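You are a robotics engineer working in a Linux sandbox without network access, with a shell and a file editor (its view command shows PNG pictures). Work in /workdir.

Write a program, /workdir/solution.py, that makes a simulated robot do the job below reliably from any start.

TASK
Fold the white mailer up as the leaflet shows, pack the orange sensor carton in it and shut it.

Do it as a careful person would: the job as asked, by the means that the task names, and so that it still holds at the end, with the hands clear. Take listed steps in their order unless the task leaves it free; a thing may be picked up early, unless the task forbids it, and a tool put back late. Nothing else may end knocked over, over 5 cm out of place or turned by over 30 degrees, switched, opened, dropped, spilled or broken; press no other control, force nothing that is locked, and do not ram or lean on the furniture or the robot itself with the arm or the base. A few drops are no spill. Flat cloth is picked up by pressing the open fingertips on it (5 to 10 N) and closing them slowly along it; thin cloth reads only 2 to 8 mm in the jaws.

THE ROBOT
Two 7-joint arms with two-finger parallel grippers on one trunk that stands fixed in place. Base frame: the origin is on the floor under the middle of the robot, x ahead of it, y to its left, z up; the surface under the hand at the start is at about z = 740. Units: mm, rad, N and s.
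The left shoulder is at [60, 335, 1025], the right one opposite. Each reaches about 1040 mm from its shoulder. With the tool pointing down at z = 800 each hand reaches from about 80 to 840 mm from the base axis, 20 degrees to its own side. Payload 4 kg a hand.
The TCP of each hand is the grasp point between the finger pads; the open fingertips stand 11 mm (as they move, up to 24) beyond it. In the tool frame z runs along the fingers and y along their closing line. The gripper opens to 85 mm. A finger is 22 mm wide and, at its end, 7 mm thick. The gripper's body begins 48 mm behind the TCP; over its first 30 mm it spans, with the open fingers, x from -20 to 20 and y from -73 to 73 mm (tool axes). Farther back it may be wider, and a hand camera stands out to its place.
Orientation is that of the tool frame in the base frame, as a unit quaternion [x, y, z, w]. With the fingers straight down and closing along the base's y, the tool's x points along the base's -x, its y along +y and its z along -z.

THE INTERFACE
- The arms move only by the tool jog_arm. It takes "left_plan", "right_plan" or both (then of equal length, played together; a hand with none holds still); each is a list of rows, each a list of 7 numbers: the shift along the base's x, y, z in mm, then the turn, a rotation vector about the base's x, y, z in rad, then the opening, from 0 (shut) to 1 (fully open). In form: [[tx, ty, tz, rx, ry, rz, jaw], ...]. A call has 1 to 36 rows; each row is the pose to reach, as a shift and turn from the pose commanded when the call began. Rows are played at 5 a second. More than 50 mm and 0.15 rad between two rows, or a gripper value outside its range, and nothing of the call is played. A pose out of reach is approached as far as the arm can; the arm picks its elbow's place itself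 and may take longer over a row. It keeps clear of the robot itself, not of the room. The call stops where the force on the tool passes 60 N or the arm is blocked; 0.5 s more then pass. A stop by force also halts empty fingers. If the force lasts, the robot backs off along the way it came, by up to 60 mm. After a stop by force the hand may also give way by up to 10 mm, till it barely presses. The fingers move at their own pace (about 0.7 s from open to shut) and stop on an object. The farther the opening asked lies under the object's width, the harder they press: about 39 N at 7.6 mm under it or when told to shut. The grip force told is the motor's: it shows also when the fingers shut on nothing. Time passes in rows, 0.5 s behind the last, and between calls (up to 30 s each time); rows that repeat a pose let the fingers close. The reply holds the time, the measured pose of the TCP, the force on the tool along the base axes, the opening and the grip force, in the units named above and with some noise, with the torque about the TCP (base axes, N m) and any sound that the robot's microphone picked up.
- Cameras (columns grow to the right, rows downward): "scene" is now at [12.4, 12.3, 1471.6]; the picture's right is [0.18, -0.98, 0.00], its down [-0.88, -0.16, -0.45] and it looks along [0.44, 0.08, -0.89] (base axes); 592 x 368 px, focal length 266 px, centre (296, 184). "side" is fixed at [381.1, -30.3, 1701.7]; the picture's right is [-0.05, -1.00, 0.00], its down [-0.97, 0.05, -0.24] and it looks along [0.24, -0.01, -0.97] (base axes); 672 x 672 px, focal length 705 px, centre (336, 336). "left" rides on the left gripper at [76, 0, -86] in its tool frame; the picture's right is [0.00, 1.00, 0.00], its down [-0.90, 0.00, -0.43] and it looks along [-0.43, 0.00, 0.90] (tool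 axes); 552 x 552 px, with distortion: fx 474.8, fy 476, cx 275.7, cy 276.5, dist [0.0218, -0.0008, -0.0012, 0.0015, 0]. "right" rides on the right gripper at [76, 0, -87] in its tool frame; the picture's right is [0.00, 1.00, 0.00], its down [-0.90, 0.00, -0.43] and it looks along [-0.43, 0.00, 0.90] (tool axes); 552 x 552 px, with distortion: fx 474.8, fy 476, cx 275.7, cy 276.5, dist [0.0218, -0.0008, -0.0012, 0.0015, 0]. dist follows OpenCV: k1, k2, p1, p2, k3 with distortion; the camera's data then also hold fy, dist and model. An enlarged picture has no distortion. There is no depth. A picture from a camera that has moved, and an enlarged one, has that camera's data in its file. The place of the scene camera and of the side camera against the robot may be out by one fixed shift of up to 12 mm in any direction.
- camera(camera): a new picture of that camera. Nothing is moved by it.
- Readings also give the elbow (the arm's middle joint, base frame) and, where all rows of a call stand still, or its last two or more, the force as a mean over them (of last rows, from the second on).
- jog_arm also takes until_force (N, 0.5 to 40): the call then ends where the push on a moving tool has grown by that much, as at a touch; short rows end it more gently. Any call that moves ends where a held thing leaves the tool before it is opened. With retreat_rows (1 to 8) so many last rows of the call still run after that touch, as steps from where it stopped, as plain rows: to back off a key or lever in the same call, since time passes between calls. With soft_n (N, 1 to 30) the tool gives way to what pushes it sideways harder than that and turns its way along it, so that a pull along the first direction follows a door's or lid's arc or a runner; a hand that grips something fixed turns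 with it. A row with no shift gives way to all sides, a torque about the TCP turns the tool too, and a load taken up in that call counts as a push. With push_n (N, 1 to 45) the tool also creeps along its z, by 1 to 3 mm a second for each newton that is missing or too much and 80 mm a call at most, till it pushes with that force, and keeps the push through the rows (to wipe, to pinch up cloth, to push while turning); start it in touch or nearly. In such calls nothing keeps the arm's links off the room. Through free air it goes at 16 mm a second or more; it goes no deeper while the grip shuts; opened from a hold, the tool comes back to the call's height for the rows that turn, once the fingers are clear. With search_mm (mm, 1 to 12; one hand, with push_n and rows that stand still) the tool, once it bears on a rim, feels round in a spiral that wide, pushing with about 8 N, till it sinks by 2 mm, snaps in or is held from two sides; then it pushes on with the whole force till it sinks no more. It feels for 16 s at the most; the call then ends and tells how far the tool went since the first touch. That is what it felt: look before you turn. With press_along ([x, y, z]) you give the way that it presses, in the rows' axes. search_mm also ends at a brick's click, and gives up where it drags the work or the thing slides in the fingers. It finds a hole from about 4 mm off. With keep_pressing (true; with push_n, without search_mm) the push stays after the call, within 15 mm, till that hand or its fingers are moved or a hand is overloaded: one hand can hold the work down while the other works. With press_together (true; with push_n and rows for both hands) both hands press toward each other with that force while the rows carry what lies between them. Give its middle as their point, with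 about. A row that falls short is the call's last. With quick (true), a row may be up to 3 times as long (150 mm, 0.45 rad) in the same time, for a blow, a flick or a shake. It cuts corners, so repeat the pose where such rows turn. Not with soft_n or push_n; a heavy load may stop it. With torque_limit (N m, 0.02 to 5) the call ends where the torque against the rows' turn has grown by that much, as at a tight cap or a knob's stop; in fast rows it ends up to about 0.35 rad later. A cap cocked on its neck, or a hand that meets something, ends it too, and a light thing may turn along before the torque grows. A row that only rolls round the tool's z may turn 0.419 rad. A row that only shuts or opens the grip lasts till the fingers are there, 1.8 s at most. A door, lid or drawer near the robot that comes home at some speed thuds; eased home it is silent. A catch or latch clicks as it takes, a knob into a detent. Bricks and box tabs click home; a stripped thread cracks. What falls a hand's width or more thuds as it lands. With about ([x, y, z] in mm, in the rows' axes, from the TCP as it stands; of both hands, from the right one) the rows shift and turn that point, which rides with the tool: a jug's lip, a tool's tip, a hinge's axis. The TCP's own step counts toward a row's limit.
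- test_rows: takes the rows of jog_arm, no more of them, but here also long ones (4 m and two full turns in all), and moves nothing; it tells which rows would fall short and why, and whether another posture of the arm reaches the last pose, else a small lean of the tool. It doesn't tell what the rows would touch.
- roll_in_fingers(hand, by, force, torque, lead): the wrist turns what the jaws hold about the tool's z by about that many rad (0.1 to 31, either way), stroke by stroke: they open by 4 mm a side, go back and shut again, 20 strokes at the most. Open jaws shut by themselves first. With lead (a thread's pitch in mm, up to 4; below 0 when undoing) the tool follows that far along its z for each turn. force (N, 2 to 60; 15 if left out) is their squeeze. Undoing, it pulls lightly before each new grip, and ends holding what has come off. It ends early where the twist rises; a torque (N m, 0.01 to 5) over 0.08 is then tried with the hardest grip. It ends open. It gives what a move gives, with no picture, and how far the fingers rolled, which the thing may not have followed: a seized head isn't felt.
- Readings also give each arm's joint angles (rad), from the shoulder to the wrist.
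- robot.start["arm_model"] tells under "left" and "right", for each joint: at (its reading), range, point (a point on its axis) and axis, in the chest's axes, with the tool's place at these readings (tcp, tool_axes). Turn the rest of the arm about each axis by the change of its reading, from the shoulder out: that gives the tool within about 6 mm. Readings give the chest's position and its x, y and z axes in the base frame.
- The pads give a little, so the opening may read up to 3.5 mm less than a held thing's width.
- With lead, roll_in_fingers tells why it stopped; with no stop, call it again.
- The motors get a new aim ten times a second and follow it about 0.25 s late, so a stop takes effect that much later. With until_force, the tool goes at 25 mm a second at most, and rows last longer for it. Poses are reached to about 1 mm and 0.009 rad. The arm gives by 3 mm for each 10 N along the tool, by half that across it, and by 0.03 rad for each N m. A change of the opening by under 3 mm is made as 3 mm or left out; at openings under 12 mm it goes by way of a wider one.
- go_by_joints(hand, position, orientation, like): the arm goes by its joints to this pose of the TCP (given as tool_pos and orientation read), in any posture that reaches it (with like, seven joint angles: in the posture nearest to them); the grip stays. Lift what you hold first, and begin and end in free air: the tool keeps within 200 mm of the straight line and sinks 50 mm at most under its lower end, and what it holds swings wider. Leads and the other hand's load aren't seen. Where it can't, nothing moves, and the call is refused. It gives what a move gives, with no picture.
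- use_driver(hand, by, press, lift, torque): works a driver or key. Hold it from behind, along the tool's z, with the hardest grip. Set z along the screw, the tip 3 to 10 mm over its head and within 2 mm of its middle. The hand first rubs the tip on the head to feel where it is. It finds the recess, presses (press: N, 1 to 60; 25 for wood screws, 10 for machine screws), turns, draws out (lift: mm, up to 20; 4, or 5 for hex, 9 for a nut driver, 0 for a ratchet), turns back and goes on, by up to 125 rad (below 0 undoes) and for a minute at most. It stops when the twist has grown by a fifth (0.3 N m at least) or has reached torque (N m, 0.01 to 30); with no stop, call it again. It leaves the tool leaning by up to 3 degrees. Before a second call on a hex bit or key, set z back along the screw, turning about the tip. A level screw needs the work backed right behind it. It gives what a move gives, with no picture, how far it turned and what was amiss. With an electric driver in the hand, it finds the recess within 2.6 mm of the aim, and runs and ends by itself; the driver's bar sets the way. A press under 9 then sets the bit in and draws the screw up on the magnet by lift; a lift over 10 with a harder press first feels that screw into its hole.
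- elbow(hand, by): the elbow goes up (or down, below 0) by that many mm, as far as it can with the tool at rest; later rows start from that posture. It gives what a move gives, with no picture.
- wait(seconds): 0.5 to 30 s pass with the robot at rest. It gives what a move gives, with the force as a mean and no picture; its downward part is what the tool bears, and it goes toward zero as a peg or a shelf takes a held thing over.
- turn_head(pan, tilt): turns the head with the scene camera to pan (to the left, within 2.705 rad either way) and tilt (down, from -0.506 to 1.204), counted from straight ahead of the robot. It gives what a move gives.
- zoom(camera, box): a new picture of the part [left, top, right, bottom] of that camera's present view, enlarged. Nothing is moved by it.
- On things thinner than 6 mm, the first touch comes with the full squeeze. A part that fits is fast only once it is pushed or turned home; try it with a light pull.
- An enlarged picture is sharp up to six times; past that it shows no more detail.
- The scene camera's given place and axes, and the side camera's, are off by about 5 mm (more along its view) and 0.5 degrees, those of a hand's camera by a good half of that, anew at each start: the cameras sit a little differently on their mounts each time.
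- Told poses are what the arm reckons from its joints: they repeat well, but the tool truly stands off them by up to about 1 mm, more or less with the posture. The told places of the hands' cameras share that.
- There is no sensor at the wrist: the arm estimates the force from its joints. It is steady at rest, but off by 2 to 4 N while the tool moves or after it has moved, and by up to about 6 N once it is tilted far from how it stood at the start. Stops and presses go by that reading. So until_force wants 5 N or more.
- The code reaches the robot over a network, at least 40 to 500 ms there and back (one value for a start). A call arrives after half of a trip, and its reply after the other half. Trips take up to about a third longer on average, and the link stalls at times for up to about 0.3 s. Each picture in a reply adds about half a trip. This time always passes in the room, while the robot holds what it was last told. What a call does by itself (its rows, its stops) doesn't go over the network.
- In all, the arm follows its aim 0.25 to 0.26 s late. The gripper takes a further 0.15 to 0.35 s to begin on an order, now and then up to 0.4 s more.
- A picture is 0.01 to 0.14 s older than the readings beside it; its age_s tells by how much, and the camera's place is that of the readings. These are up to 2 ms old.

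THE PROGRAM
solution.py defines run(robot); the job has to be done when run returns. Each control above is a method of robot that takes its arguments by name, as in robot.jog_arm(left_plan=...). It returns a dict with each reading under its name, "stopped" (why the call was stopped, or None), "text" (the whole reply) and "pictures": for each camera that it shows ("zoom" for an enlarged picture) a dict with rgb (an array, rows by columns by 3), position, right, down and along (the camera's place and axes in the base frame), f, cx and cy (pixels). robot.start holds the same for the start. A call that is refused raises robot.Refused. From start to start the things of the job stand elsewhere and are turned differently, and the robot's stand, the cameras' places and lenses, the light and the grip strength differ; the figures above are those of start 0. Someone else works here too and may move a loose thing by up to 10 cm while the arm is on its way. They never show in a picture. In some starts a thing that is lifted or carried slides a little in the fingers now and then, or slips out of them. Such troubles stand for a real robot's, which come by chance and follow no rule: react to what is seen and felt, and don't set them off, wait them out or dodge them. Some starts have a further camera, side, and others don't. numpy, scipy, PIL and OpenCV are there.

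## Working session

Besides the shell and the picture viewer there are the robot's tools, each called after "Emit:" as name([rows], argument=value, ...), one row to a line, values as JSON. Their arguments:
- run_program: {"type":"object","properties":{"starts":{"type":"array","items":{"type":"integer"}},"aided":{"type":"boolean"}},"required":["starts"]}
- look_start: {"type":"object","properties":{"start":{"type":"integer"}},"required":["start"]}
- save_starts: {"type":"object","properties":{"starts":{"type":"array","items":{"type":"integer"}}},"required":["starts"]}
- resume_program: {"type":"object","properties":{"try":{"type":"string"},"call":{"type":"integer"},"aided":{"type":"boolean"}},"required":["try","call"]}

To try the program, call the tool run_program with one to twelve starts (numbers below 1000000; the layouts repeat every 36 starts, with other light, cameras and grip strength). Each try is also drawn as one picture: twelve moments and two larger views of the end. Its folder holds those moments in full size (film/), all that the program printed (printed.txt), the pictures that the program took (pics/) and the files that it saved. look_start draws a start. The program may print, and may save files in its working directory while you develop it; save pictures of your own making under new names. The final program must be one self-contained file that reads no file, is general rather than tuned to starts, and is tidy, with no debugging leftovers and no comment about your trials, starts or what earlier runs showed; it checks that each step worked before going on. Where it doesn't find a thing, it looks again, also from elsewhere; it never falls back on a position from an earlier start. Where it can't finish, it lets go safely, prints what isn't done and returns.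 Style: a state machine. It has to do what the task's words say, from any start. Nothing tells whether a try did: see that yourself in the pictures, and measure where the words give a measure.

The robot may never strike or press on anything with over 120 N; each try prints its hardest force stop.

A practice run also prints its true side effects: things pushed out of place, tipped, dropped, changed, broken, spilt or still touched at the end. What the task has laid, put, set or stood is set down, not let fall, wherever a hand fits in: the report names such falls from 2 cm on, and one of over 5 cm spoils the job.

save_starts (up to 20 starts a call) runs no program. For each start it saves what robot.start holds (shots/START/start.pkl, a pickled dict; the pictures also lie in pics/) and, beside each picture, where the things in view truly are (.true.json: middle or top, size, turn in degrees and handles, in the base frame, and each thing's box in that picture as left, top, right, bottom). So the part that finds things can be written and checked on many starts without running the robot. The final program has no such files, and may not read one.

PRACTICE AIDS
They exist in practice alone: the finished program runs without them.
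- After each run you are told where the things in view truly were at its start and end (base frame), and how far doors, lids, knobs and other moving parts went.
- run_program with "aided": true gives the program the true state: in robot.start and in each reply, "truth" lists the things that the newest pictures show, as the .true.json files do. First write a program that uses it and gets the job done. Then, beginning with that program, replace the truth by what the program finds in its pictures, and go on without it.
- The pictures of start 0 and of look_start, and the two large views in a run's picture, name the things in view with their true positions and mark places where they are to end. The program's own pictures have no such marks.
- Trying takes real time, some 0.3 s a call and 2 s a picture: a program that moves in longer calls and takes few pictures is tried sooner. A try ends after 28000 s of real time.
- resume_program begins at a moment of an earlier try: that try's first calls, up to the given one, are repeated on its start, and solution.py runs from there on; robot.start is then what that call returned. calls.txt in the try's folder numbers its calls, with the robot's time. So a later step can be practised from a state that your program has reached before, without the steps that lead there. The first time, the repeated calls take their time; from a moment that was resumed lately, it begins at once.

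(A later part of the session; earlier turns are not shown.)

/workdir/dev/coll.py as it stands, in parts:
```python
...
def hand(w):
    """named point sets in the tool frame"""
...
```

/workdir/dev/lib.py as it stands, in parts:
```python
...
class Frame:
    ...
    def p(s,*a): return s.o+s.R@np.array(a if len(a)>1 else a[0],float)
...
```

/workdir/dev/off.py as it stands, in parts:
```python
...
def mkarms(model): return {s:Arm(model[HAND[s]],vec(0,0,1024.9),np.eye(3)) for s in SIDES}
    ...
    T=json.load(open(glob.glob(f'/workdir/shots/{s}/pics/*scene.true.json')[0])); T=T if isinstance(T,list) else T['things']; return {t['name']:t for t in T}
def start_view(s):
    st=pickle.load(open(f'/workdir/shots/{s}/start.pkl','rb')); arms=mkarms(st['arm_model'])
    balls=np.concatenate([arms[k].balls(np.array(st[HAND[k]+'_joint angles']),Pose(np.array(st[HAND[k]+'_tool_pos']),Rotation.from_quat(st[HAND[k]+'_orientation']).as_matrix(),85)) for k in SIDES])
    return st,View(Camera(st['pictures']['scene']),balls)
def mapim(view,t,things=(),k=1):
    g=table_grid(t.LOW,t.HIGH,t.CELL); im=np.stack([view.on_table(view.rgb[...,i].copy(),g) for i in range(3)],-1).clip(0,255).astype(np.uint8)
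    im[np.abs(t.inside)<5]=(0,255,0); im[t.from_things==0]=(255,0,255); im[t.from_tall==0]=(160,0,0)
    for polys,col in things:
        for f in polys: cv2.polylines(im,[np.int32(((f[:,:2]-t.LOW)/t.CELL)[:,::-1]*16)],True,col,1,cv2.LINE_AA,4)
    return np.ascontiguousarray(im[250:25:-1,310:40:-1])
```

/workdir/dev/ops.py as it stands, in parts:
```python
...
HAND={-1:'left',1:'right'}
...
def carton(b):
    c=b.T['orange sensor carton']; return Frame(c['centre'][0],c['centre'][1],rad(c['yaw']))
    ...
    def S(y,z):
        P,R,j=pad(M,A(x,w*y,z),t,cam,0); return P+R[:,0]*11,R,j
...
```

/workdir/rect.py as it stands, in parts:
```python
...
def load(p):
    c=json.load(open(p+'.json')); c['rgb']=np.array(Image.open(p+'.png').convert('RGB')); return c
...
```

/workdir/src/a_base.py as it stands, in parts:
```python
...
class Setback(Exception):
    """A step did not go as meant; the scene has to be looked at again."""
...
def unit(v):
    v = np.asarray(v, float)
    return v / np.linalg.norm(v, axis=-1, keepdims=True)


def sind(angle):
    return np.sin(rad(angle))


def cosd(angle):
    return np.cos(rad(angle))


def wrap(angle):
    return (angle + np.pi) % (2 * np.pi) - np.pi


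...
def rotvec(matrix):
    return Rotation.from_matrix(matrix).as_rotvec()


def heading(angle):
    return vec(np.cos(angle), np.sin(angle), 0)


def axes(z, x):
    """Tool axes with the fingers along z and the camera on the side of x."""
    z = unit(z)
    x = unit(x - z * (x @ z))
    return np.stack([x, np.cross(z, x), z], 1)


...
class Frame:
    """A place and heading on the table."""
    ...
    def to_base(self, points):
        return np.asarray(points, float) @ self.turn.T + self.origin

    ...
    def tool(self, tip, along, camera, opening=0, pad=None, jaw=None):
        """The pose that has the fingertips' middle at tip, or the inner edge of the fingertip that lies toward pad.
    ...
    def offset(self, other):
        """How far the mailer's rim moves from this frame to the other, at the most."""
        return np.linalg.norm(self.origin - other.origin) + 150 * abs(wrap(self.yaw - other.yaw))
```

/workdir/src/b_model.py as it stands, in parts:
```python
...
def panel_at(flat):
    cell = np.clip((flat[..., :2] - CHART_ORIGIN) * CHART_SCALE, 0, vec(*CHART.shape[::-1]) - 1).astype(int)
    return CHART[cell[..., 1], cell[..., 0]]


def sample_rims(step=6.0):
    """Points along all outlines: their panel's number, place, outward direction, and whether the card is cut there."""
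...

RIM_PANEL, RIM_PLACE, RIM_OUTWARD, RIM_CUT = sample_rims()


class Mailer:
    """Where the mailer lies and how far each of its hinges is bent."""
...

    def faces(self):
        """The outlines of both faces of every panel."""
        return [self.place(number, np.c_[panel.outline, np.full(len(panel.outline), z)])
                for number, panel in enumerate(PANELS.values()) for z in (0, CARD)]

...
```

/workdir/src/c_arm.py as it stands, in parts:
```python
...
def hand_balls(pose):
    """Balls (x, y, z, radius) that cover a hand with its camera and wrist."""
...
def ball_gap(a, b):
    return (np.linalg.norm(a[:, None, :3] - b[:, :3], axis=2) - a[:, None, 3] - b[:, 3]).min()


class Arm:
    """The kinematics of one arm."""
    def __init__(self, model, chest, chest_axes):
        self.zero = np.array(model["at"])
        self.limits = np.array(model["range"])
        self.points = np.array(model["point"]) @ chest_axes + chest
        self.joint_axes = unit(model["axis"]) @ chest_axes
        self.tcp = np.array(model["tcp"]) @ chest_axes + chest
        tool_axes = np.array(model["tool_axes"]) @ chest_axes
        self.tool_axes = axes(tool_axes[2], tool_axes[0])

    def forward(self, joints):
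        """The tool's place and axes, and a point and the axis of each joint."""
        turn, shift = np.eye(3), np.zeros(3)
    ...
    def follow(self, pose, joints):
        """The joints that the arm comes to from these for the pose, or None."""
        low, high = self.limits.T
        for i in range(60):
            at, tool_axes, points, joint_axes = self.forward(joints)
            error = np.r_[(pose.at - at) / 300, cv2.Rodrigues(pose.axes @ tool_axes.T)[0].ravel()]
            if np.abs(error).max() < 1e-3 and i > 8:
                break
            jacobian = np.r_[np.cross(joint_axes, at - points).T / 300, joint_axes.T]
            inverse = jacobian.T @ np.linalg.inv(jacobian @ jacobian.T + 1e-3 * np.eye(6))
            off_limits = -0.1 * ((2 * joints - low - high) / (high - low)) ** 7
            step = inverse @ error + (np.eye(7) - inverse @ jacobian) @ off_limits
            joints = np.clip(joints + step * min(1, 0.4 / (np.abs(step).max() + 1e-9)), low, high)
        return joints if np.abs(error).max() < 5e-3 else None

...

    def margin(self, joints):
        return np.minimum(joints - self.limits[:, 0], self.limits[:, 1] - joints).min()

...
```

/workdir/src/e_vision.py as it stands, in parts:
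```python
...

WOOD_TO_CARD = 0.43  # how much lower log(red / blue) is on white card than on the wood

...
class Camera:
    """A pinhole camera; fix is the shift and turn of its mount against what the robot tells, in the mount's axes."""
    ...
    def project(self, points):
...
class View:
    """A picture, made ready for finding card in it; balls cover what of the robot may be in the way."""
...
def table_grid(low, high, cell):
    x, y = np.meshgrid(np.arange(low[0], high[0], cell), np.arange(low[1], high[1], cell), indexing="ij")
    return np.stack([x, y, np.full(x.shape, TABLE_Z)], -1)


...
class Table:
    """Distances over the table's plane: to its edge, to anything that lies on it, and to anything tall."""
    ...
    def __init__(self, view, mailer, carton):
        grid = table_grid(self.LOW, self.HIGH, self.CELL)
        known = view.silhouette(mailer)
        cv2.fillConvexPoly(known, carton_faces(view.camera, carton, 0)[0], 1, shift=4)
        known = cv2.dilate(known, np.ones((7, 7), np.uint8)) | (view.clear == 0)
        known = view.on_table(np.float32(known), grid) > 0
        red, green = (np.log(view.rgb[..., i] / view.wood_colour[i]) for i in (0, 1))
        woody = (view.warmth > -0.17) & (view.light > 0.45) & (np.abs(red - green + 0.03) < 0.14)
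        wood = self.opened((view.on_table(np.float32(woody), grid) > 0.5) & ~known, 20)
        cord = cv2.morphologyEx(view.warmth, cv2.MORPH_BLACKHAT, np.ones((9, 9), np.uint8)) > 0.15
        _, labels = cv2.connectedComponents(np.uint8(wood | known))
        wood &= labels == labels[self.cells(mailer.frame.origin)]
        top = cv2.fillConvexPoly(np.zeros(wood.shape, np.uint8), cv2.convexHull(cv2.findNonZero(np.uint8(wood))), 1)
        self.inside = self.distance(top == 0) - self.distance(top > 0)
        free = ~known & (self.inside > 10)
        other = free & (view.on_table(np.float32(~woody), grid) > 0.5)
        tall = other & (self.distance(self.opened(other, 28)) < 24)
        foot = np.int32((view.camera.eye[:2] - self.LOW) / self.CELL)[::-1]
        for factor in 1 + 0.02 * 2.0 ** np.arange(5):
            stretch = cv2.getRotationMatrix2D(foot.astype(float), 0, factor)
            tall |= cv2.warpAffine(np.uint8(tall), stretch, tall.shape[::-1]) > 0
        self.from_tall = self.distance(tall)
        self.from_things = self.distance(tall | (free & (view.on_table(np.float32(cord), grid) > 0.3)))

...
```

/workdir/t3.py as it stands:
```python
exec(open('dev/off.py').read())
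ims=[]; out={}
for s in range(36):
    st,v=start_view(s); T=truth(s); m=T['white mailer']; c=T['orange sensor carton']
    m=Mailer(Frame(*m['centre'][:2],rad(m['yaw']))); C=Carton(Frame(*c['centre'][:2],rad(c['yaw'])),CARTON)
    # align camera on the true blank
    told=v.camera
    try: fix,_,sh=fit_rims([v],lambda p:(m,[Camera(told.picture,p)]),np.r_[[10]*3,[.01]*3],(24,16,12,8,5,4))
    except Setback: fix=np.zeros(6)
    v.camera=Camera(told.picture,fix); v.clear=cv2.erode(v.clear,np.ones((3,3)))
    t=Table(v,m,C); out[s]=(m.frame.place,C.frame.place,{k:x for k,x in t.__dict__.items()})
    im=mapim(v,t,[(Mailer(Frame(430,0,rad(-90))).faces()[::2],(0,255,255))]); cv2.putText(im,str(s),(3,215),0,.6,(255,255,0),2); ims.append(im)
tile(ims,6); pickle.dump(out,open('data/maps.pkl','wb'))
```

```bash
cd /workdir/src; python - <<'E'
s=open('c_arm.py').read()
s=s.replace('''        self.tool_axes = axes(tool_axes[2], tool_axes[0])
''','''        self.tool_axes = axes(tool_axes[2], tool_axes[0])
        self.span = np.linalg.norm(np.diff(self.points[1::2], axis=0), axis=1).sum()
        self.hand_length = np.linalg.norm(self.tcp - self.points[5])
''')
s=s.replace('''        low, high = self.limits.T
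        for i in range(60):''','''        if self.slack(pose) < 0:
            return None
        low, high = self.limits.T
        for i in range(40):''')
s=s.replace('''    def margin(self, joints):''','''    def slack(self, pose):
        """How far the wrist is from being too near to the shoulder, or too far from it."""
        distance = np.linalg.norm(pose.at - pose.axes[:, 2] * self.hand_length - self.points[1])
        return min(distance - 0.35 * self.span, self.span - 3 - distance)

    def margin(self, joints):''')
s+='''def between(a, b, share):
    return Pose(a.at + (b.at - a.at) * share, rot(rotvec(b.axes @ a.axes.T) * share) @ a.axes, b.jaw)


def raised(pose, by):
    return pose._replace(at=pose.at + EZ * by)


def rest_pose(side):
    return Pose(vec(420, -side * 400, TABLE_Z + 300), axes(-EZ, EX), 30)


class Body:
    """The robot's two hands, moved along ways of poses in the base frame."""

    def __init__(self, robot):
        self.robot, self.reading, self.clicks = robot, robot.start, 0
        chest = np.array(robot.start["chest position"]), np.array(robot.start["chest axes"])
        self.arms = {s: Arm(robot.start["arm_model"][HAND[s]], *chest) for s in SIDES}
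        self.aim = {s: self.pose(s) for s in SIDES}

    def call(self, control, **arguments):
        try:
            reply = getattr(self.robot, control)(**arguments)
        except self.robot.Refused as refusal:
            raise Setback(f"{control} was refused: {refusal}")
        if "left_tool_pos" in reply:
            self.reading = reply
        self.clicks += "click" in reply["text"]
        return reply

    def read(self, side, name):
        return np.array(self.reading[f"{HAND[side]}_{name}"], float)

    def pose(self, side):
        return Pose(self.read(side, "tool_pos"), Rotation.from_quat(self.read(side, "orientation")).as_matrix(),
                    self.width(side))

    def width(self, side):
        return float(self.read(side, "gripper_width"))

    def joints(self, side):
        return self.read(side, "joint angles")

    def balls(self, side):
        return self.arms[side].balls(self.joints(side), self.pose(side))

    def settle(self, side):
        """Takes the hand's measured pose as the one that it was last told."""
        self.aim[side] = self.pose(side)._replace(jaw=self.aim[side].jaw)

    def wait(self, seconds):
        self.call("wait", seconds=seconds)

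    def go(self, side, way, step=30, **options):
        return self.go_both({side: way}, step, **options)

    def go_both(self, ways, step=30, turn=0.12, **options):
        """Moves the hands through their poses in step; returns whether they got to the end without a touch."""
        rows = self.cut_into_rows(ways, step, turn)
        while rows:
            batch = []
            for row in rows[:36]:
                if any(np.linalg.norm(rotvec(row[s].axes @ self.aim[s].axes.T)) > 2.9 for s in ways):
                    break
                batch.append(row)
            plans = {HAND[s] + "_plan": [self.plan_row(s, row[s]) for row in batch] for s in ways}
            reply = self.call("jog_arm", **plans, **options)
            if reply["stopped"]:
                rows = rows[self.note_stop(batch, reply["stopped"]):]
                if "as much as was asked" in reply["stopped"]:
                    return False
                if "left the tool" not in reply["stopped"]:
                    raise Setback(reply["stopped"].split(";")[0])
            else:
                self.aim.update(batch[-1])
                rows = rows[len(batch):]
                if "short by" in reply["text"]:
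                    for side in ways:
                        self.settle(side)
                    raise Setback("a pose was out of reach")
        return True

    def cut_into_rows(self, ways, step, turn):
        rows, last = [], {s: self.aim[s] for s in ways}
        for i in range(max(map(len, ways.values()))):
            goal = {s: way[min(i, len(way) - 1)] for s, way in ways.items()}
            count = max(max(np.linalg.norm(goal[s].at - last[s].at) / step,
                            np.linalg.norm(rotvec(goal[s].axes @ last[s].axes.T)) / turn) for s in ways)
            count = max(1, int(np.ceil(count - 1e-6)))
            rows += [{s: between(last[s], goal[s], (k + 1) / count) for s in ways} for k in range(count)]
            last = goal
        return rows

    def plan_row(self, side, pose):
        aim = self.aim[side]
        return np.r_[pose.at - aim.at, rotvec(pose.axes @ aim.axes.T), np.clip(pose.jaw / FULL_OPENING, 0, 1)].tolist()

    def note_stop(self, batch, reason):
        """Works out where a stopped call has left each hand's aim; returns how many rows were played in full."""
        row = re.search(r"row (\\d+)", reason)
        played = min(int(row.group(1)) if row else len(batch), len(batch)) - 1
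        for side in SIDES:
            if side not in batch[0]:
                self.settle(side)
                continue
            a, b = batch[played - 1][side] if played else self.aim[side], batch[played][side]
            line = b.at - a.at
            share = np.clip((self.pose(side).at - a.at) @ line / max(line @ line, 1e-6), -3, 1)
            self.aim[side] = between(a, b, max(share, 0))._replace(at=a.at + line * share)
        return played

    def bear_down(self, side, force):
        """The hand presses down, and keeps doing so until it is moved again."""
        self.go(side, [self.aim[side]] * 3, push_n=force, keep_pressing=True, press_along=[0, 0, -1])
        self.settle(side)

    def route(self, side, goal, room):
        """A way to the goal, as low as leaves the hand some room; room tells how much its balls have."""
        arm, start, joints = self.arms[side], self.aim[side], self.joints(side)
        end = arm.reach(goal, joints)
        if end is None:
            raise Setback("a pose is out of reach")
        shares = np.arange(1, 9) / 8
        turns = [arm.forward(joints + (end - joints) * share)[1] for share in shares[:-1]] + [goal.axes]
        wanted = min(25, room(hand_balls(start)), room(hand_balls(goal))) - 3
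        top, best = max(start.at[2], goal.at[2]), (-np.inf, None)
        for height in (None, top, top + 50, top + 100, top + 160):
            a, b = (pose if height is None else raised(pose, height - pose.at[2]) for pose in (start, goal))
            way = [Pose(a.at + (b.at - a.at) * share, turn, goal.jaw) for share, turn in zip(shares, turns)]
            way = [a] * (a is not start) + way + [goal] * (b is not goal)
            checks = [between(p, q, share) for p, q in zip([start] + way, way) for share in (0.33, 0.67, 1)]
            least = min(room(hand_balls(pose)) if arm.slack(pose) > 0 else -999 for pose in checks)
            if least >= wanted:
                return way
            best = max(best, (least, way), key=lambda entry: entry[0])
        return best[1]

    def travel(self, goals, room):
        """Takes hands through free air to their goals."""
        ways = {}
        for side, goal in goals.items():
            self.settle(side)
            other = self.balls(-side)
            way = self.route(side, goal, lambda balls: min(room(balls), ball_gap(balls, other)))
            ways[side] = way
        self.go_both(ways, step=48, turn=0.145)
        for side in goals:
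            self.settle(side)


'''
open('c_arm.py','w').write(s)
s=open('b_model.py').read()
s=s.replace('''RIM_PANEL, RIM_PLACE, RIM_OUTWARD, RIM_CUT = sample_rims()
''','''RIM_PANEL, RIM_PLACE, RIM_OUTWARD, RIM_CUT = sample_rims()
SHEET = vec(*[(x, y, CARD / 2) for x in range(-203, 204, 14) for y in range(-102, 255, 14)])
SHEET = np.r_[SHEET[panel_at(SHEET) >= 0], RIM_PLACE[::2] - RIM_OUTWARD[::2]]
''')
s=s.replace('''    def faces(self):''','''    def cloud(self):
        """Points all over the card."""
        return self.place(panel_at(SHEET), SHEET)

    def faces(self):''')
open('b_model.py','w').write(s)
s=open('e_vision.py').read()
s=s.replace('''        foot = np.int32((view.camera.eye[:2] - self.LOW) / self.CELL)[::-1]
''','''        self.eye = view.camera.eye
        foot = ((self.eye[:2] - self.LOW) / self.CELL)[::-1]
''').replace("foot.astype(float)","foot")
s=s.rstrip('\n')+'''

    def room(self, balls):
        """How far these balls are from the leaflet, which leans away from the robot."""
        height = balls[:, 2] - TABLE_Z
        below = balls[:, :2] + unit(self.eye[:2] - balls[:, :2]) * 0.35 * np.maximum(height, 0)[:, None]
        return (np.hypot(self.from_tall[self.cells(below)], np.maximum(height - TALLEST, 0)) - balls[:, 3]).min()


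'''
s=s.replace('''WOOD_TO_CARD = 0.43''','''TALLEST = 275.0  # nothing on the table is higher than the leaflet
WOOD_TO_CARD = 0.43''')
open('e_vision.py','w').write(s)
E
cat > f_stance.py <<'E'
# ---------------------------------------------------------------- hand poses at the mailer

# A stance is one way of putting a hand to a task: pose(frame, *key) gives its poses, keys those worth checking.
Stance = namedtuple("Stance", "side pose keys")
Flap = namedtuple("Flap", "hinge out length opening push")

FLAPS = {"front": Flap(vec(28, -51.5, 0), -EY, 55.2, 0, 16),
         "tuck": Flap(vec(0, 206.1, 0), EY, 48.9, 0, 16),
         **{("inner", s): Flap(vec(s * 146.8, -3, 0), s * EX, 57, 32, 12) for s in SIDES}}
FINGER_HALF_WIDTH = 11


def inward(side, slope):
    """Fingers that point at the mailer from one side and down by this slope."""
    return vec(-side * cosd(slope), 0, -sind(slope))


def lifter(name, side, camera=1):
    """The side of the upright fingers against a flap's edge, at a radius and angle about its hinge."""
    flap = FLAPS[name]

    def pose(frame, radius, angle, rise=-0.5):
        reach = radius * cosd(angle) + FINGER_HALF_WIDTH
        return frame.tool(flap.hinge + flap.out * reach + EZ * (radius * sind(angle) + rise),
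                          -EZ, camera * flap.out, flap.opening)

    return Stance(side, pose, [(flap.length + 5, 0, 70), (flap.length + 5, 0), (flap.length, 90)])


def pincher(name, side, camera, shift=np.zeros(3)):
    """Upright fingers astride a flap, their middle so far out from its hinge."""
    flap = FLAPS[name]

    def pose(frame, out, z, opening=3, jaw=None):
        return frame.tool(flap.hinge + shift + flap.out * out + EZ * z, -EZ, camera * np.cross(EZ, flap.out),
                          opening, jaw=0 if opening == 3 else jaw)

    return Stance(side, pose, [(18, 85, 70), (18, 18, 70), (0, 20)])


def lid_swinger(side):
    """The pinched tuck flap, on its arc about the back wall's hinge."""
    def pose(frame, angle, opening=3, depth=18):
        lean = np.clip(angle - 100, 0, 20)
        up = vec(0, -sind(lean), cosd(lean))
        radius = 154.6 + np.interp(angle, (30, 60), (2, 1))
        tip = vec(0, 51.5 + radius * cosd(angle), 1.5 + radius * sind(angle)) + up * depth
        return frame.tool(tip, -up, side * EX, opening, jaw=0 if opening == 3 else None)

    return Stance(side, pose, [(0, 70, 85), (0, 84), (30,), (60,), (100,), (130,), (155,)])


def wall_pusher(wall, side):
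    """The side of the shut fingers against the outside of the front (-1) or back (+1) wall."""
    along = vec(0, -wall * sind(15), -cosd(15))

    def pose(frame, y, z):
        return frame.tool(vec(side * 28, wall * y, z) + axes(along, wall * EY)[:, 0] * FINGER_HALF_WIDTH,
                          along, wall * EY)

    return Stance(side, pose, [(125, 225 if wall > 0 else 90), (125, 35), (52, 45), (10, 17)])


def ear_folder(side):
    """Level fingers from the side; y is where the pad of the finger nearer to the mailer's middle is."""
    def pose(frame, wall, x, y, opening=32, rise=0):
        return frame.tool((side * x, wall * y, 25 + rise), inward(side, 19), EZ, opening, pad=-wall * EY)

    return Stance(side, pose, [(wall, *key) for wall in (-1, 1) for key in ((150, 95, 12), (57, 48, 4))])


def wing_folder(side):
    """Level fingers from the side at the height of the upright lid; y is where the front finger's pad is."""
    def pose(frame, x, y, opening=32, jaw=None):
        return frame.tool((side * x, y, 117), inward(side, 19), EZ, opening, pad=-EY, jaw=jaw)

    return Stance(side, pose, [(160, 75), (49, 48, 4)])


def leaning_holders(point, side):
    """Shut fingers on a point of the flat blank, leaning toward their own arm to leave room for the other hand."""
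    def stance(swing, camera):
        def pose(frame, rise):
            wrist = heading(rad(swing - side * 90) - frame.yaw)
            return frame.tool(vec(*point, rise + 7 * cosd(50)), -wrist * cosd(50) - EZ * sind(50),
                              camera * side * np.cross(wrist, EZ))
        return Stance(side, pose, [(70,), (0,)])

    return [stance(swing, camera) for camera in (1, -1) for swing in (0, -35, 35)]


def flap_holder(side):
    """Open fingers on the flat side flap."""
    def pose(frame, rise):
        return frame.tool((side * 170, 0, rise + 7 * cosd(60)), inward(side, 60), EZ, 74)

    return Stance(side, pose, [(70,), (0,)])


def floor_holder(side):
    """Shut fingers on the floor, between the standing front and back walls."""
    def pose(frame, rise):
        return frame.tool((side * 22, -8, rise + 1), inward(side, 82) + EY * 0.11, -EY)

    return Stance(side, pose, [(90,), (0,)])


def lift_stances(name):
    """The lifters and holders among which to choose for the front wall or the tuck flap."""
    point = {"front": (28, 24), "tuck": (0, 140)}[name]
    return ([lifter(name, side, camera) for camera in (1, -1) for side in SIDES],
            [stance for side in SIDES for stance in leaning_holders(point, side)])


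def swing_stances():
    return [lid_swinger(side) for side in SIDES], [flap_holder(side) for side in SIDES]


def push_stances(wall):
    return [wall_pusher(wall, side) for side in SIDES], [flap_holder(side) for side in SIDES]


def side_stances(side):
    """What one hand has to reach once the front and back walls stand."""
    return [ear_folder(side), wing_folder(side), lifter(("inner", side), side), floor_holder(side)]


def grasp_pose(carton, camera, rise, jaw):
    """Upright fingers across the carton, their tips half way down its sides."""
    tip = EZ * (carton.size[2] - 13 + rise)
    return carton.frame.tool(tip, -EZ, camera * EX, carton.size[1], jaw=jaw)


E
cat > g_plan.py <<'E'
# ---------------------------------------------------------------- planning

AMPLE = 20.0  # mm of room that are enough
PIVOT = vec(0, 55, 0)  # the point about which the blank sweeps the least of the table
FOOTPRINT = RIM_PLACE[RIM_CUT][::3]
WALLS_UP = {"front": 90, "back": 90}
FLOOR_CORNERS = vec(*[(x, y, 0) for x in (-88, 88) for y in (-52, 52)])


def carton_balls(carton):
    middles = [(x, 0, carton.size[2] - 22) for x in (-36, -18, 0, 18, 36)]
    return np.c_[carton.frame.to_base(middles), np.full(5, 26)]


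def footprint(bends):
    """The rim points that lie low while the mailer is bent like this, in its frame."""
    points = Mailer(Frame(0, 0, 0), bends).place(RIM_PANEL, RIM_PLACE)[::3] - EZ * TABLE_Z
    return points[points[:, 2] < 70]


class Planner:
    """Chooses places on the table, and stances, that the arms can serve."""

    def __init__(self, arms, table):
        self.arms, self.table = arms, table
        self.posture = {s: arms[s].follow(rest_pose(s), vec(0, 0.3, 0, 1.7, 0, 1.2, 0)) for s in SIDES}

    def trace(self, side, poses):
        """For each pose in turn, the room that the arm has, and its balls; ends where the arm can't follow."""
        arm, joints, solve = self.arms[side], self.posture[side], self.arms[side].reach
        for pose in poses:
            joints, solve = solve(pose, joints), arm.follow
            if joints is None:
                yield -np.inf, hand_balls(pose)
                return
            balls = arm.balls(joints, pose)
            yield min(arm.slack(pose) + 8, 100 * arm.margin(joints), self.table.room(balls) + 10), balls

    def rate(self, frame, stance):
        """The least room that the stance has, and all the balls that it fills."""
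        rooms, balls = zip(*self.trace(stance.side, [stance.pose(frame, *key) for key in stance.keys]))
        return min(rooms), balls

    def pair(self, frame, workers, holders):
        """The room, worker and holder of the first pair that has ample room, or else of the best one."""
        rated, best = {}, (-np.inf, None, None)
        for worker in workers:
            work_room, work_balls = self.rate(frame, worker)
            for number, holder in enumerate(holders):
                if holder.side == worker.side or work_room <= best[0]:
                    continue
                if number not in rated:
                    rated[number] = self.rate(frame, holder)
                hold_room, hold_balls = rated[number]
                pose = holder.pose(frame, 0)
                support = self.table.inside[self.table.cells(pose.at + pose.axes[:, 2] * 20)]
                gap = min(ball_gap(balls, hold_balls[-1]) for balls in work_balls)
                room = min(work_room, hold_room, support + 5, gap + 25)
                if room >= AMPLE:
                    return room, worker, holder
                best = max(best, (room, worker, holder), key=lambda entry: entry[0])
        return best

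    def lies_well(self, frame, points):
        """The room of a mailer with this footprint: clear of other things, and with its floor on the table."""
        table = self.table
        return min(table.from_things[table.cells(frame.to_base(points))].min(),
                   table.inside[table.cells(frame.to_base(FLOOR_CORNERS))].min() + 20)

    @staticmethod
    def first_ample(frames, rooms):
        """The first frame at which all rooms are ample, or else the best of them."""
        best = (-np.inf, None)
        for frame in frames:
            least = np.inf
            for room in rooms:
                least = min(least, room(frame))
                if least <= best[0]:
                    break
            else:
                best = (least, frame)
                if least >= AMPLE:
                    break
        if best[0] < 0:
            raise Setback("there is no room on the table to fold the mailer")
        return best[1]

    def wall_station(self):
        """Where the front and back walls are raised: with the lid away from the robot, or as nearly so as fits."""
        places = [(x, y, turn) for x in range(370, 480, 15) for y in range(-160, 161, 20) for turn in range(-60, 61, 15)]
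        places.sort(key=lambda p: abs(p[0] - 430) + 0.4 * abs(p[1] + 20) + 3 * abs(p[2]))
        behind = np.r_[footprint({}), [(x, 280, 0) for x in (-30, 0, 30)]]
        choices = [swing_stances(), push_stances(1), push_stances(-1), lift_stances("tuck"), lift_stances("front")]
        return self.first_ample((Frame(x, y, rad(turn - 90)) for x, y, turn in places),
                                [lambda frame: self.lies_well(frame, behind)]
                                + [lambda frame, choice=choice: self.pair(frame, *choice)[0] for choice in choices])

    def side_station(self, near):
        """Where the rest is done: square in front of the robot, so that both hands can come from the sides."""
        frames = [Frame(x, y, rad(-90)) for x in range(400, 480, 15) for y in range(-120, 101, 20)]
        frames.sort(key=lambda frame: min(frame.offset(near), 40) * 3 + frame.offset(Frame(430, -20, rad(-90))))
        points = footprint(WALLS_UP)
        stances = [stance for side in SIDES for stance in side_stances(side)]
        return self.first_ample(frames, [lambda frame: self.lies_well(frame, points)]
                                + [lambda frame, stance=stance: self.rate(frame, stance)[0] for stance in stances])

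    def slides(self, mailer, goal, carton=None):
        """For each way round that is worth trying, the frames through which to slide the mailer to the goal."""
        start, table, points = mailer.frame, self.table, footprint(mailer.bends)
        a, b = start.to_base(PIVOT), goal.to_base(PIVOT)
        shares = np.linspace(0, 1, 21)[:, None]
        short, found = wrap(goal.yaw - start.yaw), []
        for turn in [short] + [short - np.sign(short) * 2 * np.pi] * int(abs(short) > 2.2):
            best = (np.inf, None)
            for timing in ((0, 1), (0.25, 0.75), (0, 0.5), (0.5, 1)):
                yaws = start.yaw + turn * np.interp(shares[:, 0], timing, (0, 1))
                turns = np.array([rot(EZ * yaw) for yaw in yaws])
                around = np.einsum("tij,nj->tni", turns, points - PIVOT)
                for detour in table_grid((-120, -120), (121, 121), 30).reshape(-1, 3) * (1, 1, 0):
                    pivots = a + (b - a) * shares + detour * np.interp(shares, (0, 0.3, 0.7, 1), (0, 1, 1, 0))
                    swept = around + pivots[:, None]
                    room = np.minimum(table.from_things[table.cells(swept)], swept[..., 0] - 130).min(1)
                    room = np.minimum(room, table.inside[table.cells(pivots)] - 70)
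                    if carton is not None:
                        apart = np.linalg.norm(swept[:, :, None, :2] - carton_balls(carton)[::2, :2], axis=3)
                        room = np.minimum(room, apart.min((1, 2)) - 20)
                    length = np.linalg.norm(np.diff(pivots, axis=0), axis=1).sum() + 60 * abs(turn) + 20 * timing[0]
                    cost = length + (np.maximum(25 - room, 0) ** 2).sum() + np.maximum(pivots[:, 0] - 540, 0).sum() / 8
                    if cost < best[0]:
                        best = (cost, [Frame(*o[:2], yaw) for o, yaw in zip(pivots - turns @ PIVOT, yaws)])
            found.append(best)
        return [frames for cost, frames in sorted(found, key=lambda entry: entry[0])
                if cost < min(entry[0] for entry in found) + 400]

    def steering(self, mailer, flaps, goal, carton=None):
        """The flap, stance and frames with which one hand brings the mailer farthest toward the goal."""
        best = ((-1, 0), None)
        for frames in self.slides(mailer, goal, carton):
            for name in flaps:
                for stance in (pincher(name, side, camera) for side in SIDES for camera in (1, -1)):
                    poses = [stance.pose(frames[0], *key) for key in stance.keys]
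                    poses += [stance.pose(frame, 0, 20) for frame in frames[1:]]
                    rooms = np.minimum.accumulate([room for room, _ in self.trace(stance.side, poses)])
                    count = (rooms > 5).sum()
                    merit = (count, rooms[count - 1])
                    if count > len(stance.keys) and merit > best[0]:
                        best = (merit, (name, stance, frames[:count - len(stance.keys) + 1]))
        return best[1]

    def first_flap(self, mailer, goal):
        """The flap to raise first, to have something to steer the blank by."""
        def merit(name):
            steering = self.steering(mailer, [name], goal)
            room = self.pair(mailer.frame, *lift_stances(name))[0]
            return (-np.inf, 0) if steering is None else (min(room, AMPLE), len(steering[2]))

        return max(("front", "tuck"), key=merit)

    def busy_area(self, mailer, flap, wall_station, side_station):
        """For each cell of the table, how far it is from where the mailer and the hands will pass low."""
        table = self.table
        busy = np.zeros(table.inside.shape, np.uint8)
        first = self.steering(mailer, [flap], wall_station)
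        slides = [Mailer(frame) for frame in (first[2] if first else []) + [mailer.frame, wall_station]]
        slides += [Mailer(frame, WALLS_UP) for frame in self.slides(Mailer(wall_station, WALLS_UP), side_station)[0]]
        for slid in slides:
            busy[table.cells(slid.cloud())] = 1
        busy = cv2.morphologyEx(busy, cv2.MORPH_CLOSE, np.ones((9, 9), np.uint8))
        stances = [(mailer.frame, self.pair(mailer.frame, *lift_stances(flap))[1])]
        stances += [(wall_station, lifter(name, LEFT)) for name in ("front", "tuck")]
        stances += [(side_station, stance) for side in SIDES for stance in side_stances(side)]
        for frame, stance in stances:
            for ball in np.concatenate([hand_balls(stance.pose(frame, *key)) for key in stance.keys] if stance else [[]]):
                above = max(ball[2] - TABLE_Z - CARTON[2] - 4, 0)
                if above < ball[3]:
                    radius = np.sqrt(ball[3] ** 2 - above ** 2) / table.CELL
                    cv2.circle(busy, np.int32(table.cells(ball))[::-1], int(radius), 1, -1)
        return table.distance(busy > 0)

    def parked_room(self, carton, from_busy):
        table = self.table
        rim = vec(*[(x, y, 0) for x in np.linspace(-0.5, 0.5, 5) for y in (-0.5, 0.5)]) * carton.size
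        cells = table.cells(carton.frame.to_base(rim))
        return min(from_busy[cells].min(), table.from_things[cells].min(), table.inside[cells].min() + 5)

    def grasp(self, cartons, sides=SIDES):
        """The room, side and camera direction with which one hand best takes the carton through these places."""
        def room(side, camera):
            poses = [grasp_pose(carton, camera, rise, 70) for carton in cartons for rise in (0, 70)]
            return min(room for room, _ in self.trace(side, poses))

        return max(((min(room(side, camera), 2 * AMPLE), side, camera) for side in sides for camera in (1, -1)),
                   key=lambda entry: entry[0])

    def parking(self, carton, from_busy):
        """A place for the carton that is out of the way, and not farther off than need be."""
        turns = rad(np.arange(-90, 91, 22.5))
        places = [carton._replace(frame=Frame(x, y, carton.frame.yaw + turn))
                  for x, y, _ in table_grid((220, -520), (800, 560), 16).reshape(-1, 3)
                  if from_busy[self.table.cells(vec(x, y))] > 20 and self.table.inside[self.table.cells(vec(x, y))] > 20
                  for turn in turns]
        merits = [min(self.parked_room(place, from_busy), 25) - 0.01 * place.frame.offset(carton.frame)
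                  for place in places]
        for number in np.argsort(merits)[::-1][:400]:
            if self.grasp([carton, places[number]])[0] > 8:
                return places[number]
        raise Setback("there is no place for the carton out of the way")


E
cd ..; python - <<'E'
s=open('t3.py').read()
s=s.replace("st,v=start_view(s);","st,v=start_view(s,True);").replace("v.clear=cv2.erode(v.clear,np.ones((3,3)))","")
open('t3.py','w').write(s)
s=open('dev/off.py').read()
s=s.replace("def start_view(s):","def start_view(s,crop=False):").replace("    return st,View(Camera(st['pictures']['scene']),balls)","""    p=dict(st['pictures']['scene'])
    if crop:
        px=Camera(p).project(np.array([[150,0,740],[1050,0,740],[520,560,740],[520,-560,740.]])); l,t=np.maximum(px.min(0),0).astype(int); r,b=px.max(0).astype(int)
        p['rgb']=cv2.resize(p['rgb'][t:b,l:r],None,fx=1.7,fy=1.7,interpolation=cv2.INTER_CUBIC); p['f']*=1.7; p['cx']=(p['cx']-l)*1.7; p['cy']=(p['cy']-t)*1.7
    return st,View(Camera(p),balls)""")
open('dev/off.py','w').write(s)
E
python t3.py
```

```text
(no output)
```

View /workdir/pics/v.png

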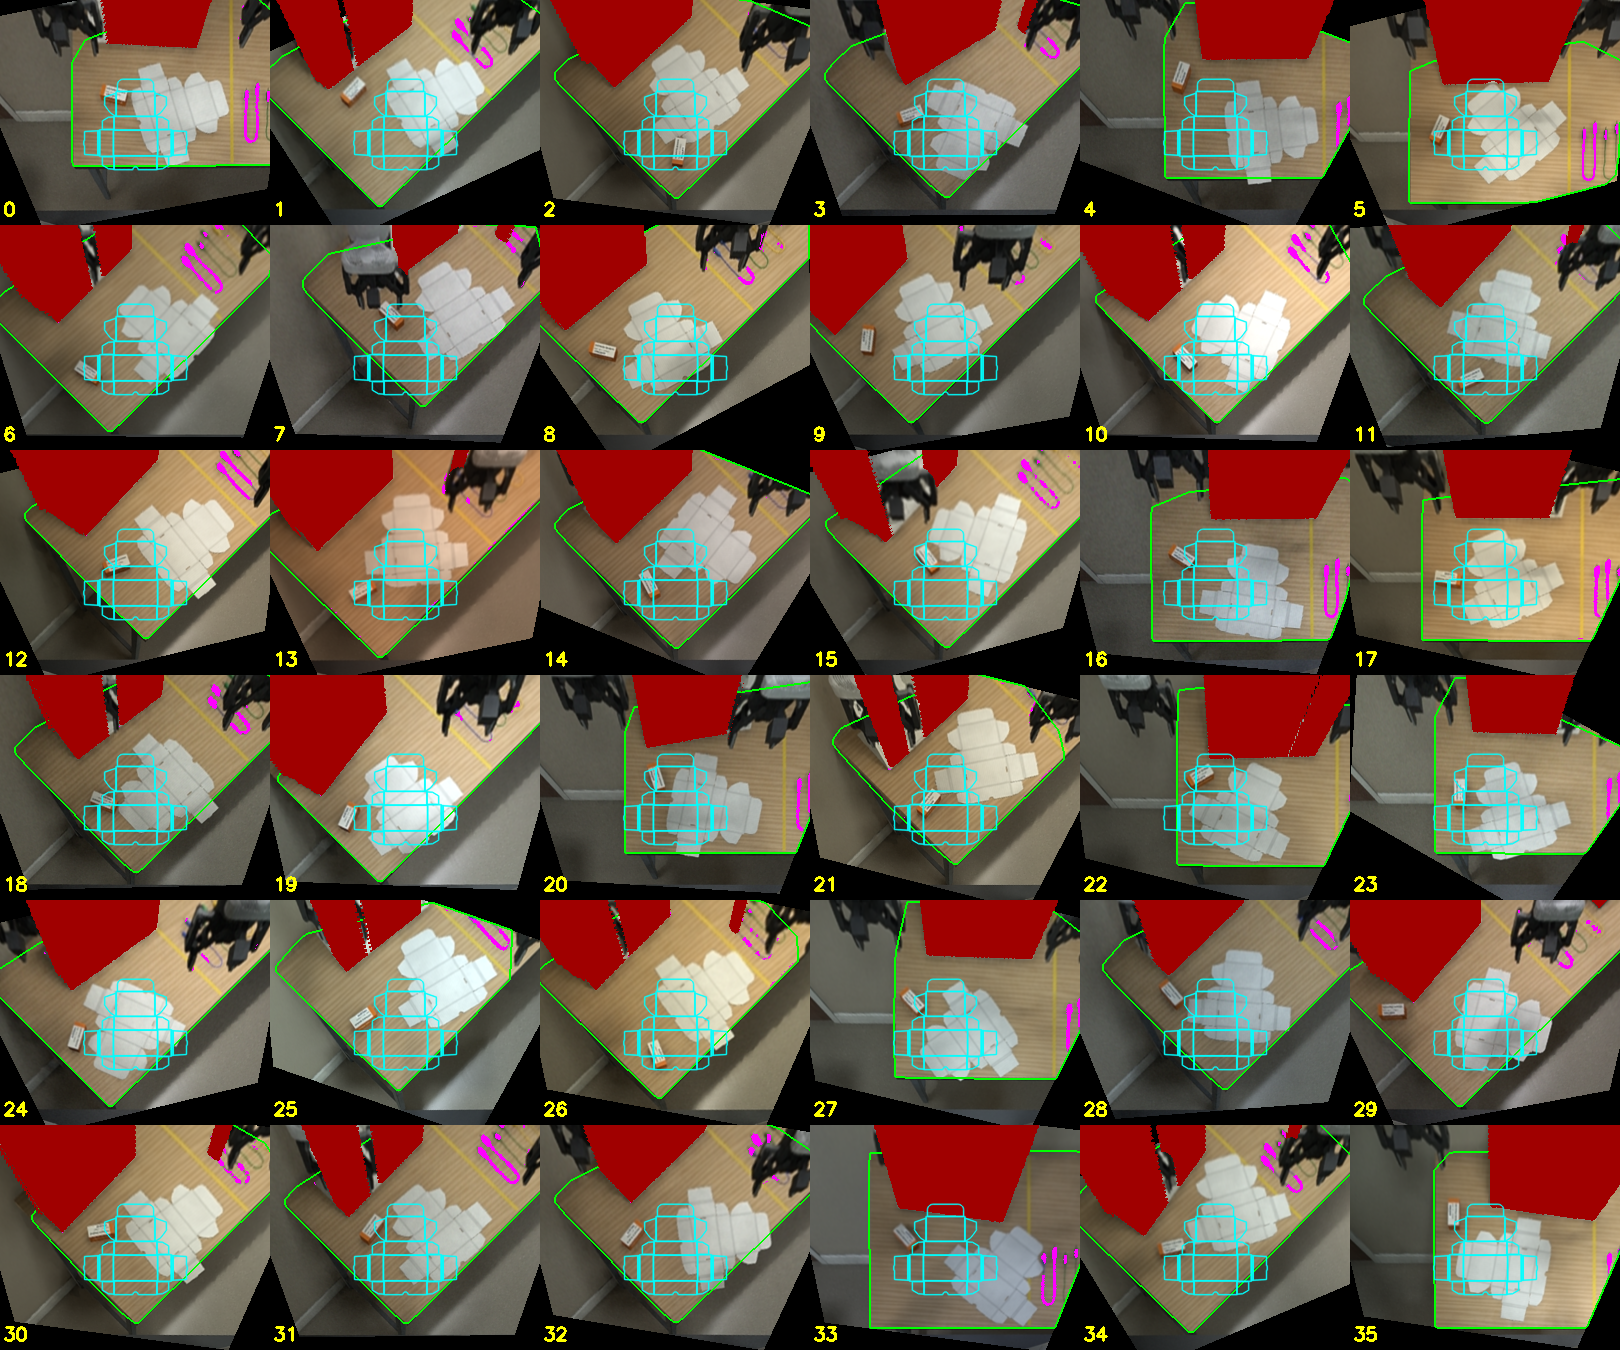

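```bash
cd /workdir; cat > t4.py <<'E'
exec(open('dev/off.py').read())
import sys
maps=pickle.load(open('data/maps.pkl','rb'))
f=lambda F:'(%.0f %.0f %.0f)'%(*F.place[:2],deg(wrap(F.yaw)))
for s in [int(a) for a in sys.argv[1:]]:
    st,v=start_view(s,True); mp,cp,td=maps[s]; t=Table.__new__(Table); t.__dict__.update(td)
    m=Mailer(Frame(*mp)); c=Carton(Frame(*cp),CARTON); P=Planner(mkarms(st['arm_model']),t); t0=time.time(); things=[]
    try:
        A=P.wall_station(); t1=time.time(); B=P.side_station(A); fl=P.first_flap(m,A); S=P.steering(m,[fl],A); t2=time.time()
        ra=[P.pair(A,*x)[0] for x in(swing_stances(),push_stances(1),push_stances(-1),lift_stances('tuck'),lift_stances('front'))]
        rb=min(P.rate(B,x)[0] for k in SIDES for x in side_stances(k))
        things=[([Mailer(F).faces()[0]],(255,255,0)) for F in S[2][::3]]+[(Mailer(A).faces()[::2],(0,255,255)),(Mailer(B,WALLS_UP).faces()[::2],(0,0,255))]
        o=f'{s} {f(m.frame)} A{f(A)} {min(ra):.0f} B{f(B)} {rb:.0f} {fl} {P.pair(m.frame,*lift_stances(fl))[0]:.0f} n{len(S[2])} '
        busy=P.busy_area(m,fl,A,B); r0=P.parked_room(c,busy); k=P.parking(c,busy) if r0<8 else c
        things.append(([k.frame.to_base(vec((50,21,0),(50,-21,0),(-50,-21,0),(-50,21,0)))],(255,128,0)))
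        print(o+f'park{f(k.frame)} {P.parked_room(k,busy):.0f} t {t1-t0:.0f} {t2-t1:.0f} {time.time()-t2:.0f}',flush=True)
    except Setback as e: print(s,'FAIL',e,flush=True); busy=None
    im=mapim(v,t,things)
    if busy is not None: b=((busy>0)&(busy<6))[250:25:-1,310:40:-1]; im[b]=255
    cv2.putText(im,str(s),(3,215),0,.6,(255,255,0),2); np.save(f'/tmp/plan{s}.npy',im)
E
export OMP_NUM_THREADS=1 OPENBLAS_NUM_THREADS=1; (timeout 560 python t4.py $(seq 0 2 35) > o1.txt 2>&1 & timeout 560 python t4.py $(seq 1 2 35) > o2.txt 2>&1; wait); sort -n o1.txt o2.txt
```

```text
0 FAIL there is no room on the table to fold the mailer
1 FAIL there is no room on the table to fold the mailer
2 FAIL there is no room on the table to fold the mailer
3 FAIL there is no room on the table to fold the mailer
4 FAIL there is no room on the table to fold the mailer
5 FAIL there is no room on the table to fold the mailer
6 FAIL there is no room on the table to fold the mailer
7 FAIL there is no room on the table to fold the mailer
8 FAIL there is no room on the table to fold the mailer
9 FAIL there is no room on the table to fold the mailer
10 FAIL there is no room on the table to fold the mailer
11 FAIL there is no room on the table to fold the mailer
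12 FAIL there is no room on the table to fold the mailer
13 FAIL there is no room on the table to fold the mailer
14 FAIL there is no room on the table to fold the mailer
15 FAIL there is no room on the table to fold the mailer
16 FAIL there is no room on the table to fold the mailer
17 FAIL there is no room on the table to fold the mailer
18 FAIL there is no room on the table to fold the mailer
19 FAIL there is no room on the table to fold the mailer
20 FAIL there is no room on the table to fold the mailer
21 FAIL there is no room on the table to fold the mailer
22 FAIL there is no room on the table to fold the mailer
23 FAIL there is no room on the table to fold the mailer
24 FAIL there is no room on the table to fold the mailer
25 FAIL there is no room on the table to fold the mailer
26 FAIL there is no room on the table to fold the mailer
27 FAIL there is no room on the table to fold the mailer
28 FAIL there is no room on the table to fold the mailer
29 FAIL there is no room on the table to fold the mailer
30 FAIL there is no room on the table to fold the mailer
31 FAIL there is no room on the table to fold the mailer
32 FAIL there is no room on the table to fold the mailer
33 FAIL there is no room on the table to fold the mailer
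34 FAIL there is no room on the table to fold the mailer
35 FAIL there is no room on the table to fold the mailer
```

```bash
cd /workdir; cat > t1.py <<'E'
exec(open('dev/off.py').read())
maps=pickle.load(open('data/maps.pkl','rb')); s=4
st,v=start_view(s,True); mp,cp,td=maps[s]; t=Table.__new__(Table); t.__dict__.update(td)
P=Planner(mkarms(st['arm_model']),t); print(P.posture,P.arms[1].span,P.arms[1].hand_length)
for F in (Frame(430,-20,rad(-90)),Frame(440,-100,rad(-90))):
  for n,(W,H) in dict(sw=swing_stances(),pb=push_stances(1),pf=push_stances(-1),lt=lift_stances('tuck'),lf=lift_stances('front')).items():
    print(n,P.pair(F,W,H)[0])
    for w in W[:2]+H[:1]+H[-1:]: print('   ',w.side,[round(r) if np.isfinite(r) else r for r,_ in P.trace(w.side,[w.pose(F,*k) for k in w.keys])],[round(P.arms[w.side].slack(w.pose(F,*k))) for k in w.keys])
    w=W[1]; h=H[0]; print('    gap',[round(ball_gap(b,P.rate(F,h)[1][-1])) for b in P.rate(F,w)[1]])
  print([[round(r) if np.isfinite(r) else r for r,_ in P.trace(w.side,[w.pose(F,*k) for k in w.keys])] for s in SIDES for w in side_stances(s)])
E
python t1.py
```

```text
{-1: array([-0.15,  0.16,  0.05,  1.71, -0.01,  1.28,  0.2 ]), 1: array([-0.15,  0.16,  0.05,  1.71, -0.01,  1.28,  0.21])} 735.1968857991671 309.50085621852486
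sw 41.80876232639488
    -1 [50, 60, 63, 74, 87, 42, 42] [42, 52, 55, 87, 157, 184, 148]
    1 [72, 82, 80, 80, 76, 21, 19] [64, 74, 78, 110, 183, 150, 112]
    -1 [44, 42] [120, 113]
    1 [44, 42] [117, 110]
    gap [165, 171, 153, 140, 118, 121, 120]
pb 19.36913126663771
    -1 [10, 60, 80, 96] [8, 52, 114, 152]
    1 [19, 67, 85, 100] [28, 73, 137, 176]
    -1 [44, 42] [120, 113]
    1 [44, 42] [117, 110]
    gap [198, 151, 102, 91]
pf 38.94294540033938
    -1 [44, 39, 51, 58] [123, 109, 146, 166]
    1 [33, 27, 41, 48] [87, 71, 111, 133]
    -1 [44, 42] [120, 113]
    1 [44, 42] [117, 110]
    gap [150, 151, 102, 91]
lt 18.947504993426264
    -1 [-inf] [-10, -2, 39]
    1 [19, 1, 70] [11, 19, 62]
    -1 [48, 63] [201, 203]
    1 [73, 82] [85, 86]
    gap [53, 39, 1]
lf 63.801896735194006
    -1 [75, 71, 87] [214, 201, 230]
    1 [50, 44, 62] [138, 122, 173]
    -1 [60, 60] [174, 172]
    1 [91, 97] [204, 206]
    gap [30, 15, -11]
[[27, 15, -inf], [41, 27], [53, 48, 60], [69, 63], [26, 14, -inf], [42, 29], [50, 44, 54], [61, 54]]
sw 17.954111004072626
    -1 [-inf] [-10, -1, 3, 32, 98, 221, 224]
    1 [86, 78, 87, 86, 90, 28, 18] [89, 99, 104, 138, 217, 98, 52]
    -1 [51, 50] [142, 136]
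    1 [51, 49] [138, 132]
    gap [165, 171, 153, 140, 118, 121, 120]
pb 26.499616003889727
    -1 [-inf] [-39, 2, 60, 95]
    1 [26, 72, 89, 98] [47, 95, 161, 203]
    -1 [51, 50] [142, 136]
    1 [51, 49] [138, 132]
    gap [198, 151, 102, 91]
pf 49.09558096215698
    -1 [69, 65, 77, 83] [197, 185, 218, 236]
    1 [14, 8, 24, 33] [29, 10, 61, 87]
    -1 [51, 50] [142, 136]
    1 [51, 49] [138, 132]
    gap [150, 151, 102, 91]
lt 23.37902102475538
    -1 [-inf] [-60, -52, -13]
    1 [19, -3, 67] [33, 41, 86]
    -1 [32, 47] [166, 167]
    1 [66, 75] [88, 89]
    gap [53, 39, 1]
lf 63.801896735194006
    -1 [103, 98, 103] [189, 200, 161]
    1 [35, 29, 49] [91, 74, 133]
    -1 [49, 73] [219, 218]
    1 [82, 94] [205, 207]
    gap [30, 15, -11]
[[24, 13, -inf], [41, 25], [67, 62, 77], [92, 86], [18, 9, -inf], [47, 36], [49, 44, 50], [50, 43]]
```

```bash
cd /workdir; cat > t1.py <<'E'
exec(open('dev/off.py').read())
maps=pickle.load(open('data/maps.pkl','rb')); s=4
st,v=start_view(s,True); mp,cp,td=maps[s]; t=Table.__new__(Table); t.__dict__.update(td)
P=Planner(mkarms(st['arm_model']),t)
F=Frame(440,-60,rad(-90))
for s in SIDES:
  a=P.arms[s]
  for w in (ear_folder(s),wing_folder(s)):
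    for k in w.keys:
        p=w.pose(F,*k); q=a.reach(p,P.posture[s]); print(s,k,round(a.slack(p)),q,None if q is None else a.forward(q)[2][3].round())
E
python t1.py; head -c 1500 runs/044_start0/film/*.json 2>/dev/null | head -20; ls runs/044_start0 runs/044_start0/film | head -30
```

```text
-1 (-1, 150, 95, 12) 68 [-0.2   1.22  0.09  2.27 -1.45  1.26 -2.77] [ 447.  412. 1169.]
-1 (-1, 57, 48, 4) 106 [ 0.02  1.19 -0.03  2.15 -1.68  1.22 -2.94] [ 450.  326. 1182.]
-1 (1, 150, 95, 12) 223 [-0.44  1.29 -0.46  1.62 -0.98  0.96  2.67] [ 421.  509. 1146.]
-1 (1, 57, 48, 4) 199 [-0.32  1.29 -0.52  1.82 -1.27  0.77  2.92] [ 441.  462. 1146.]
-1 (160, 75) 224 [-0.39  1.03 -0.32  1.73 -1.1   1.12  2.63] [ 392.  471. 1242.]
-1 (49, 48, 4) 178 [-0.25  1.03 -0.45  1.89 -1.34  0.89  2.79] [ 407.  424. 1244.]
1 (-1, 150, 95, 12) 111 [-0.37  1.21  0.31  2.12 -1.13  1.42 -2.85] [ 425. -479. 1173.]
1 (-1, 57, 48, 4) 116 [-0.17  1.19  0.17  2.11 -1.37  1.36 -2.96] [ 444. -401. 1182.]
1 (1, 150, 95, 12) 196 [-0.55  1.26 -0.26  1.5  -0.89  1.24  2.66] [ 399. -543. 1154.]
1 (1, 57, 48, 4) 206 [-0.5   1.25 -0.39  1.78 -1.02  0.97  2.82] [ 406. -528. 1161.]
1 (160, 75) 220 [-0.54  1.05 -0.21  1.6  -0.94  1.35  2.6 ] [ 370. -521. 1235.]
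1 (49, 48, 4) 183 [-0.43  1.   -0.31  1.86 -1.12  1.1   2.74] [ 379. -481. 1254.]
runs/044_start0:
calls.txt
film
film.png
pics
printed.txt
solution.py

runs/044_start0/film:
00_169s.png
01_192s.png
02_218s.png
03_253s.png
04_282s.png
05_318s.png
06_339s.png
07_379s.png
08_424s.png
09_477s.png
10_534s.png
11_544s.png
```

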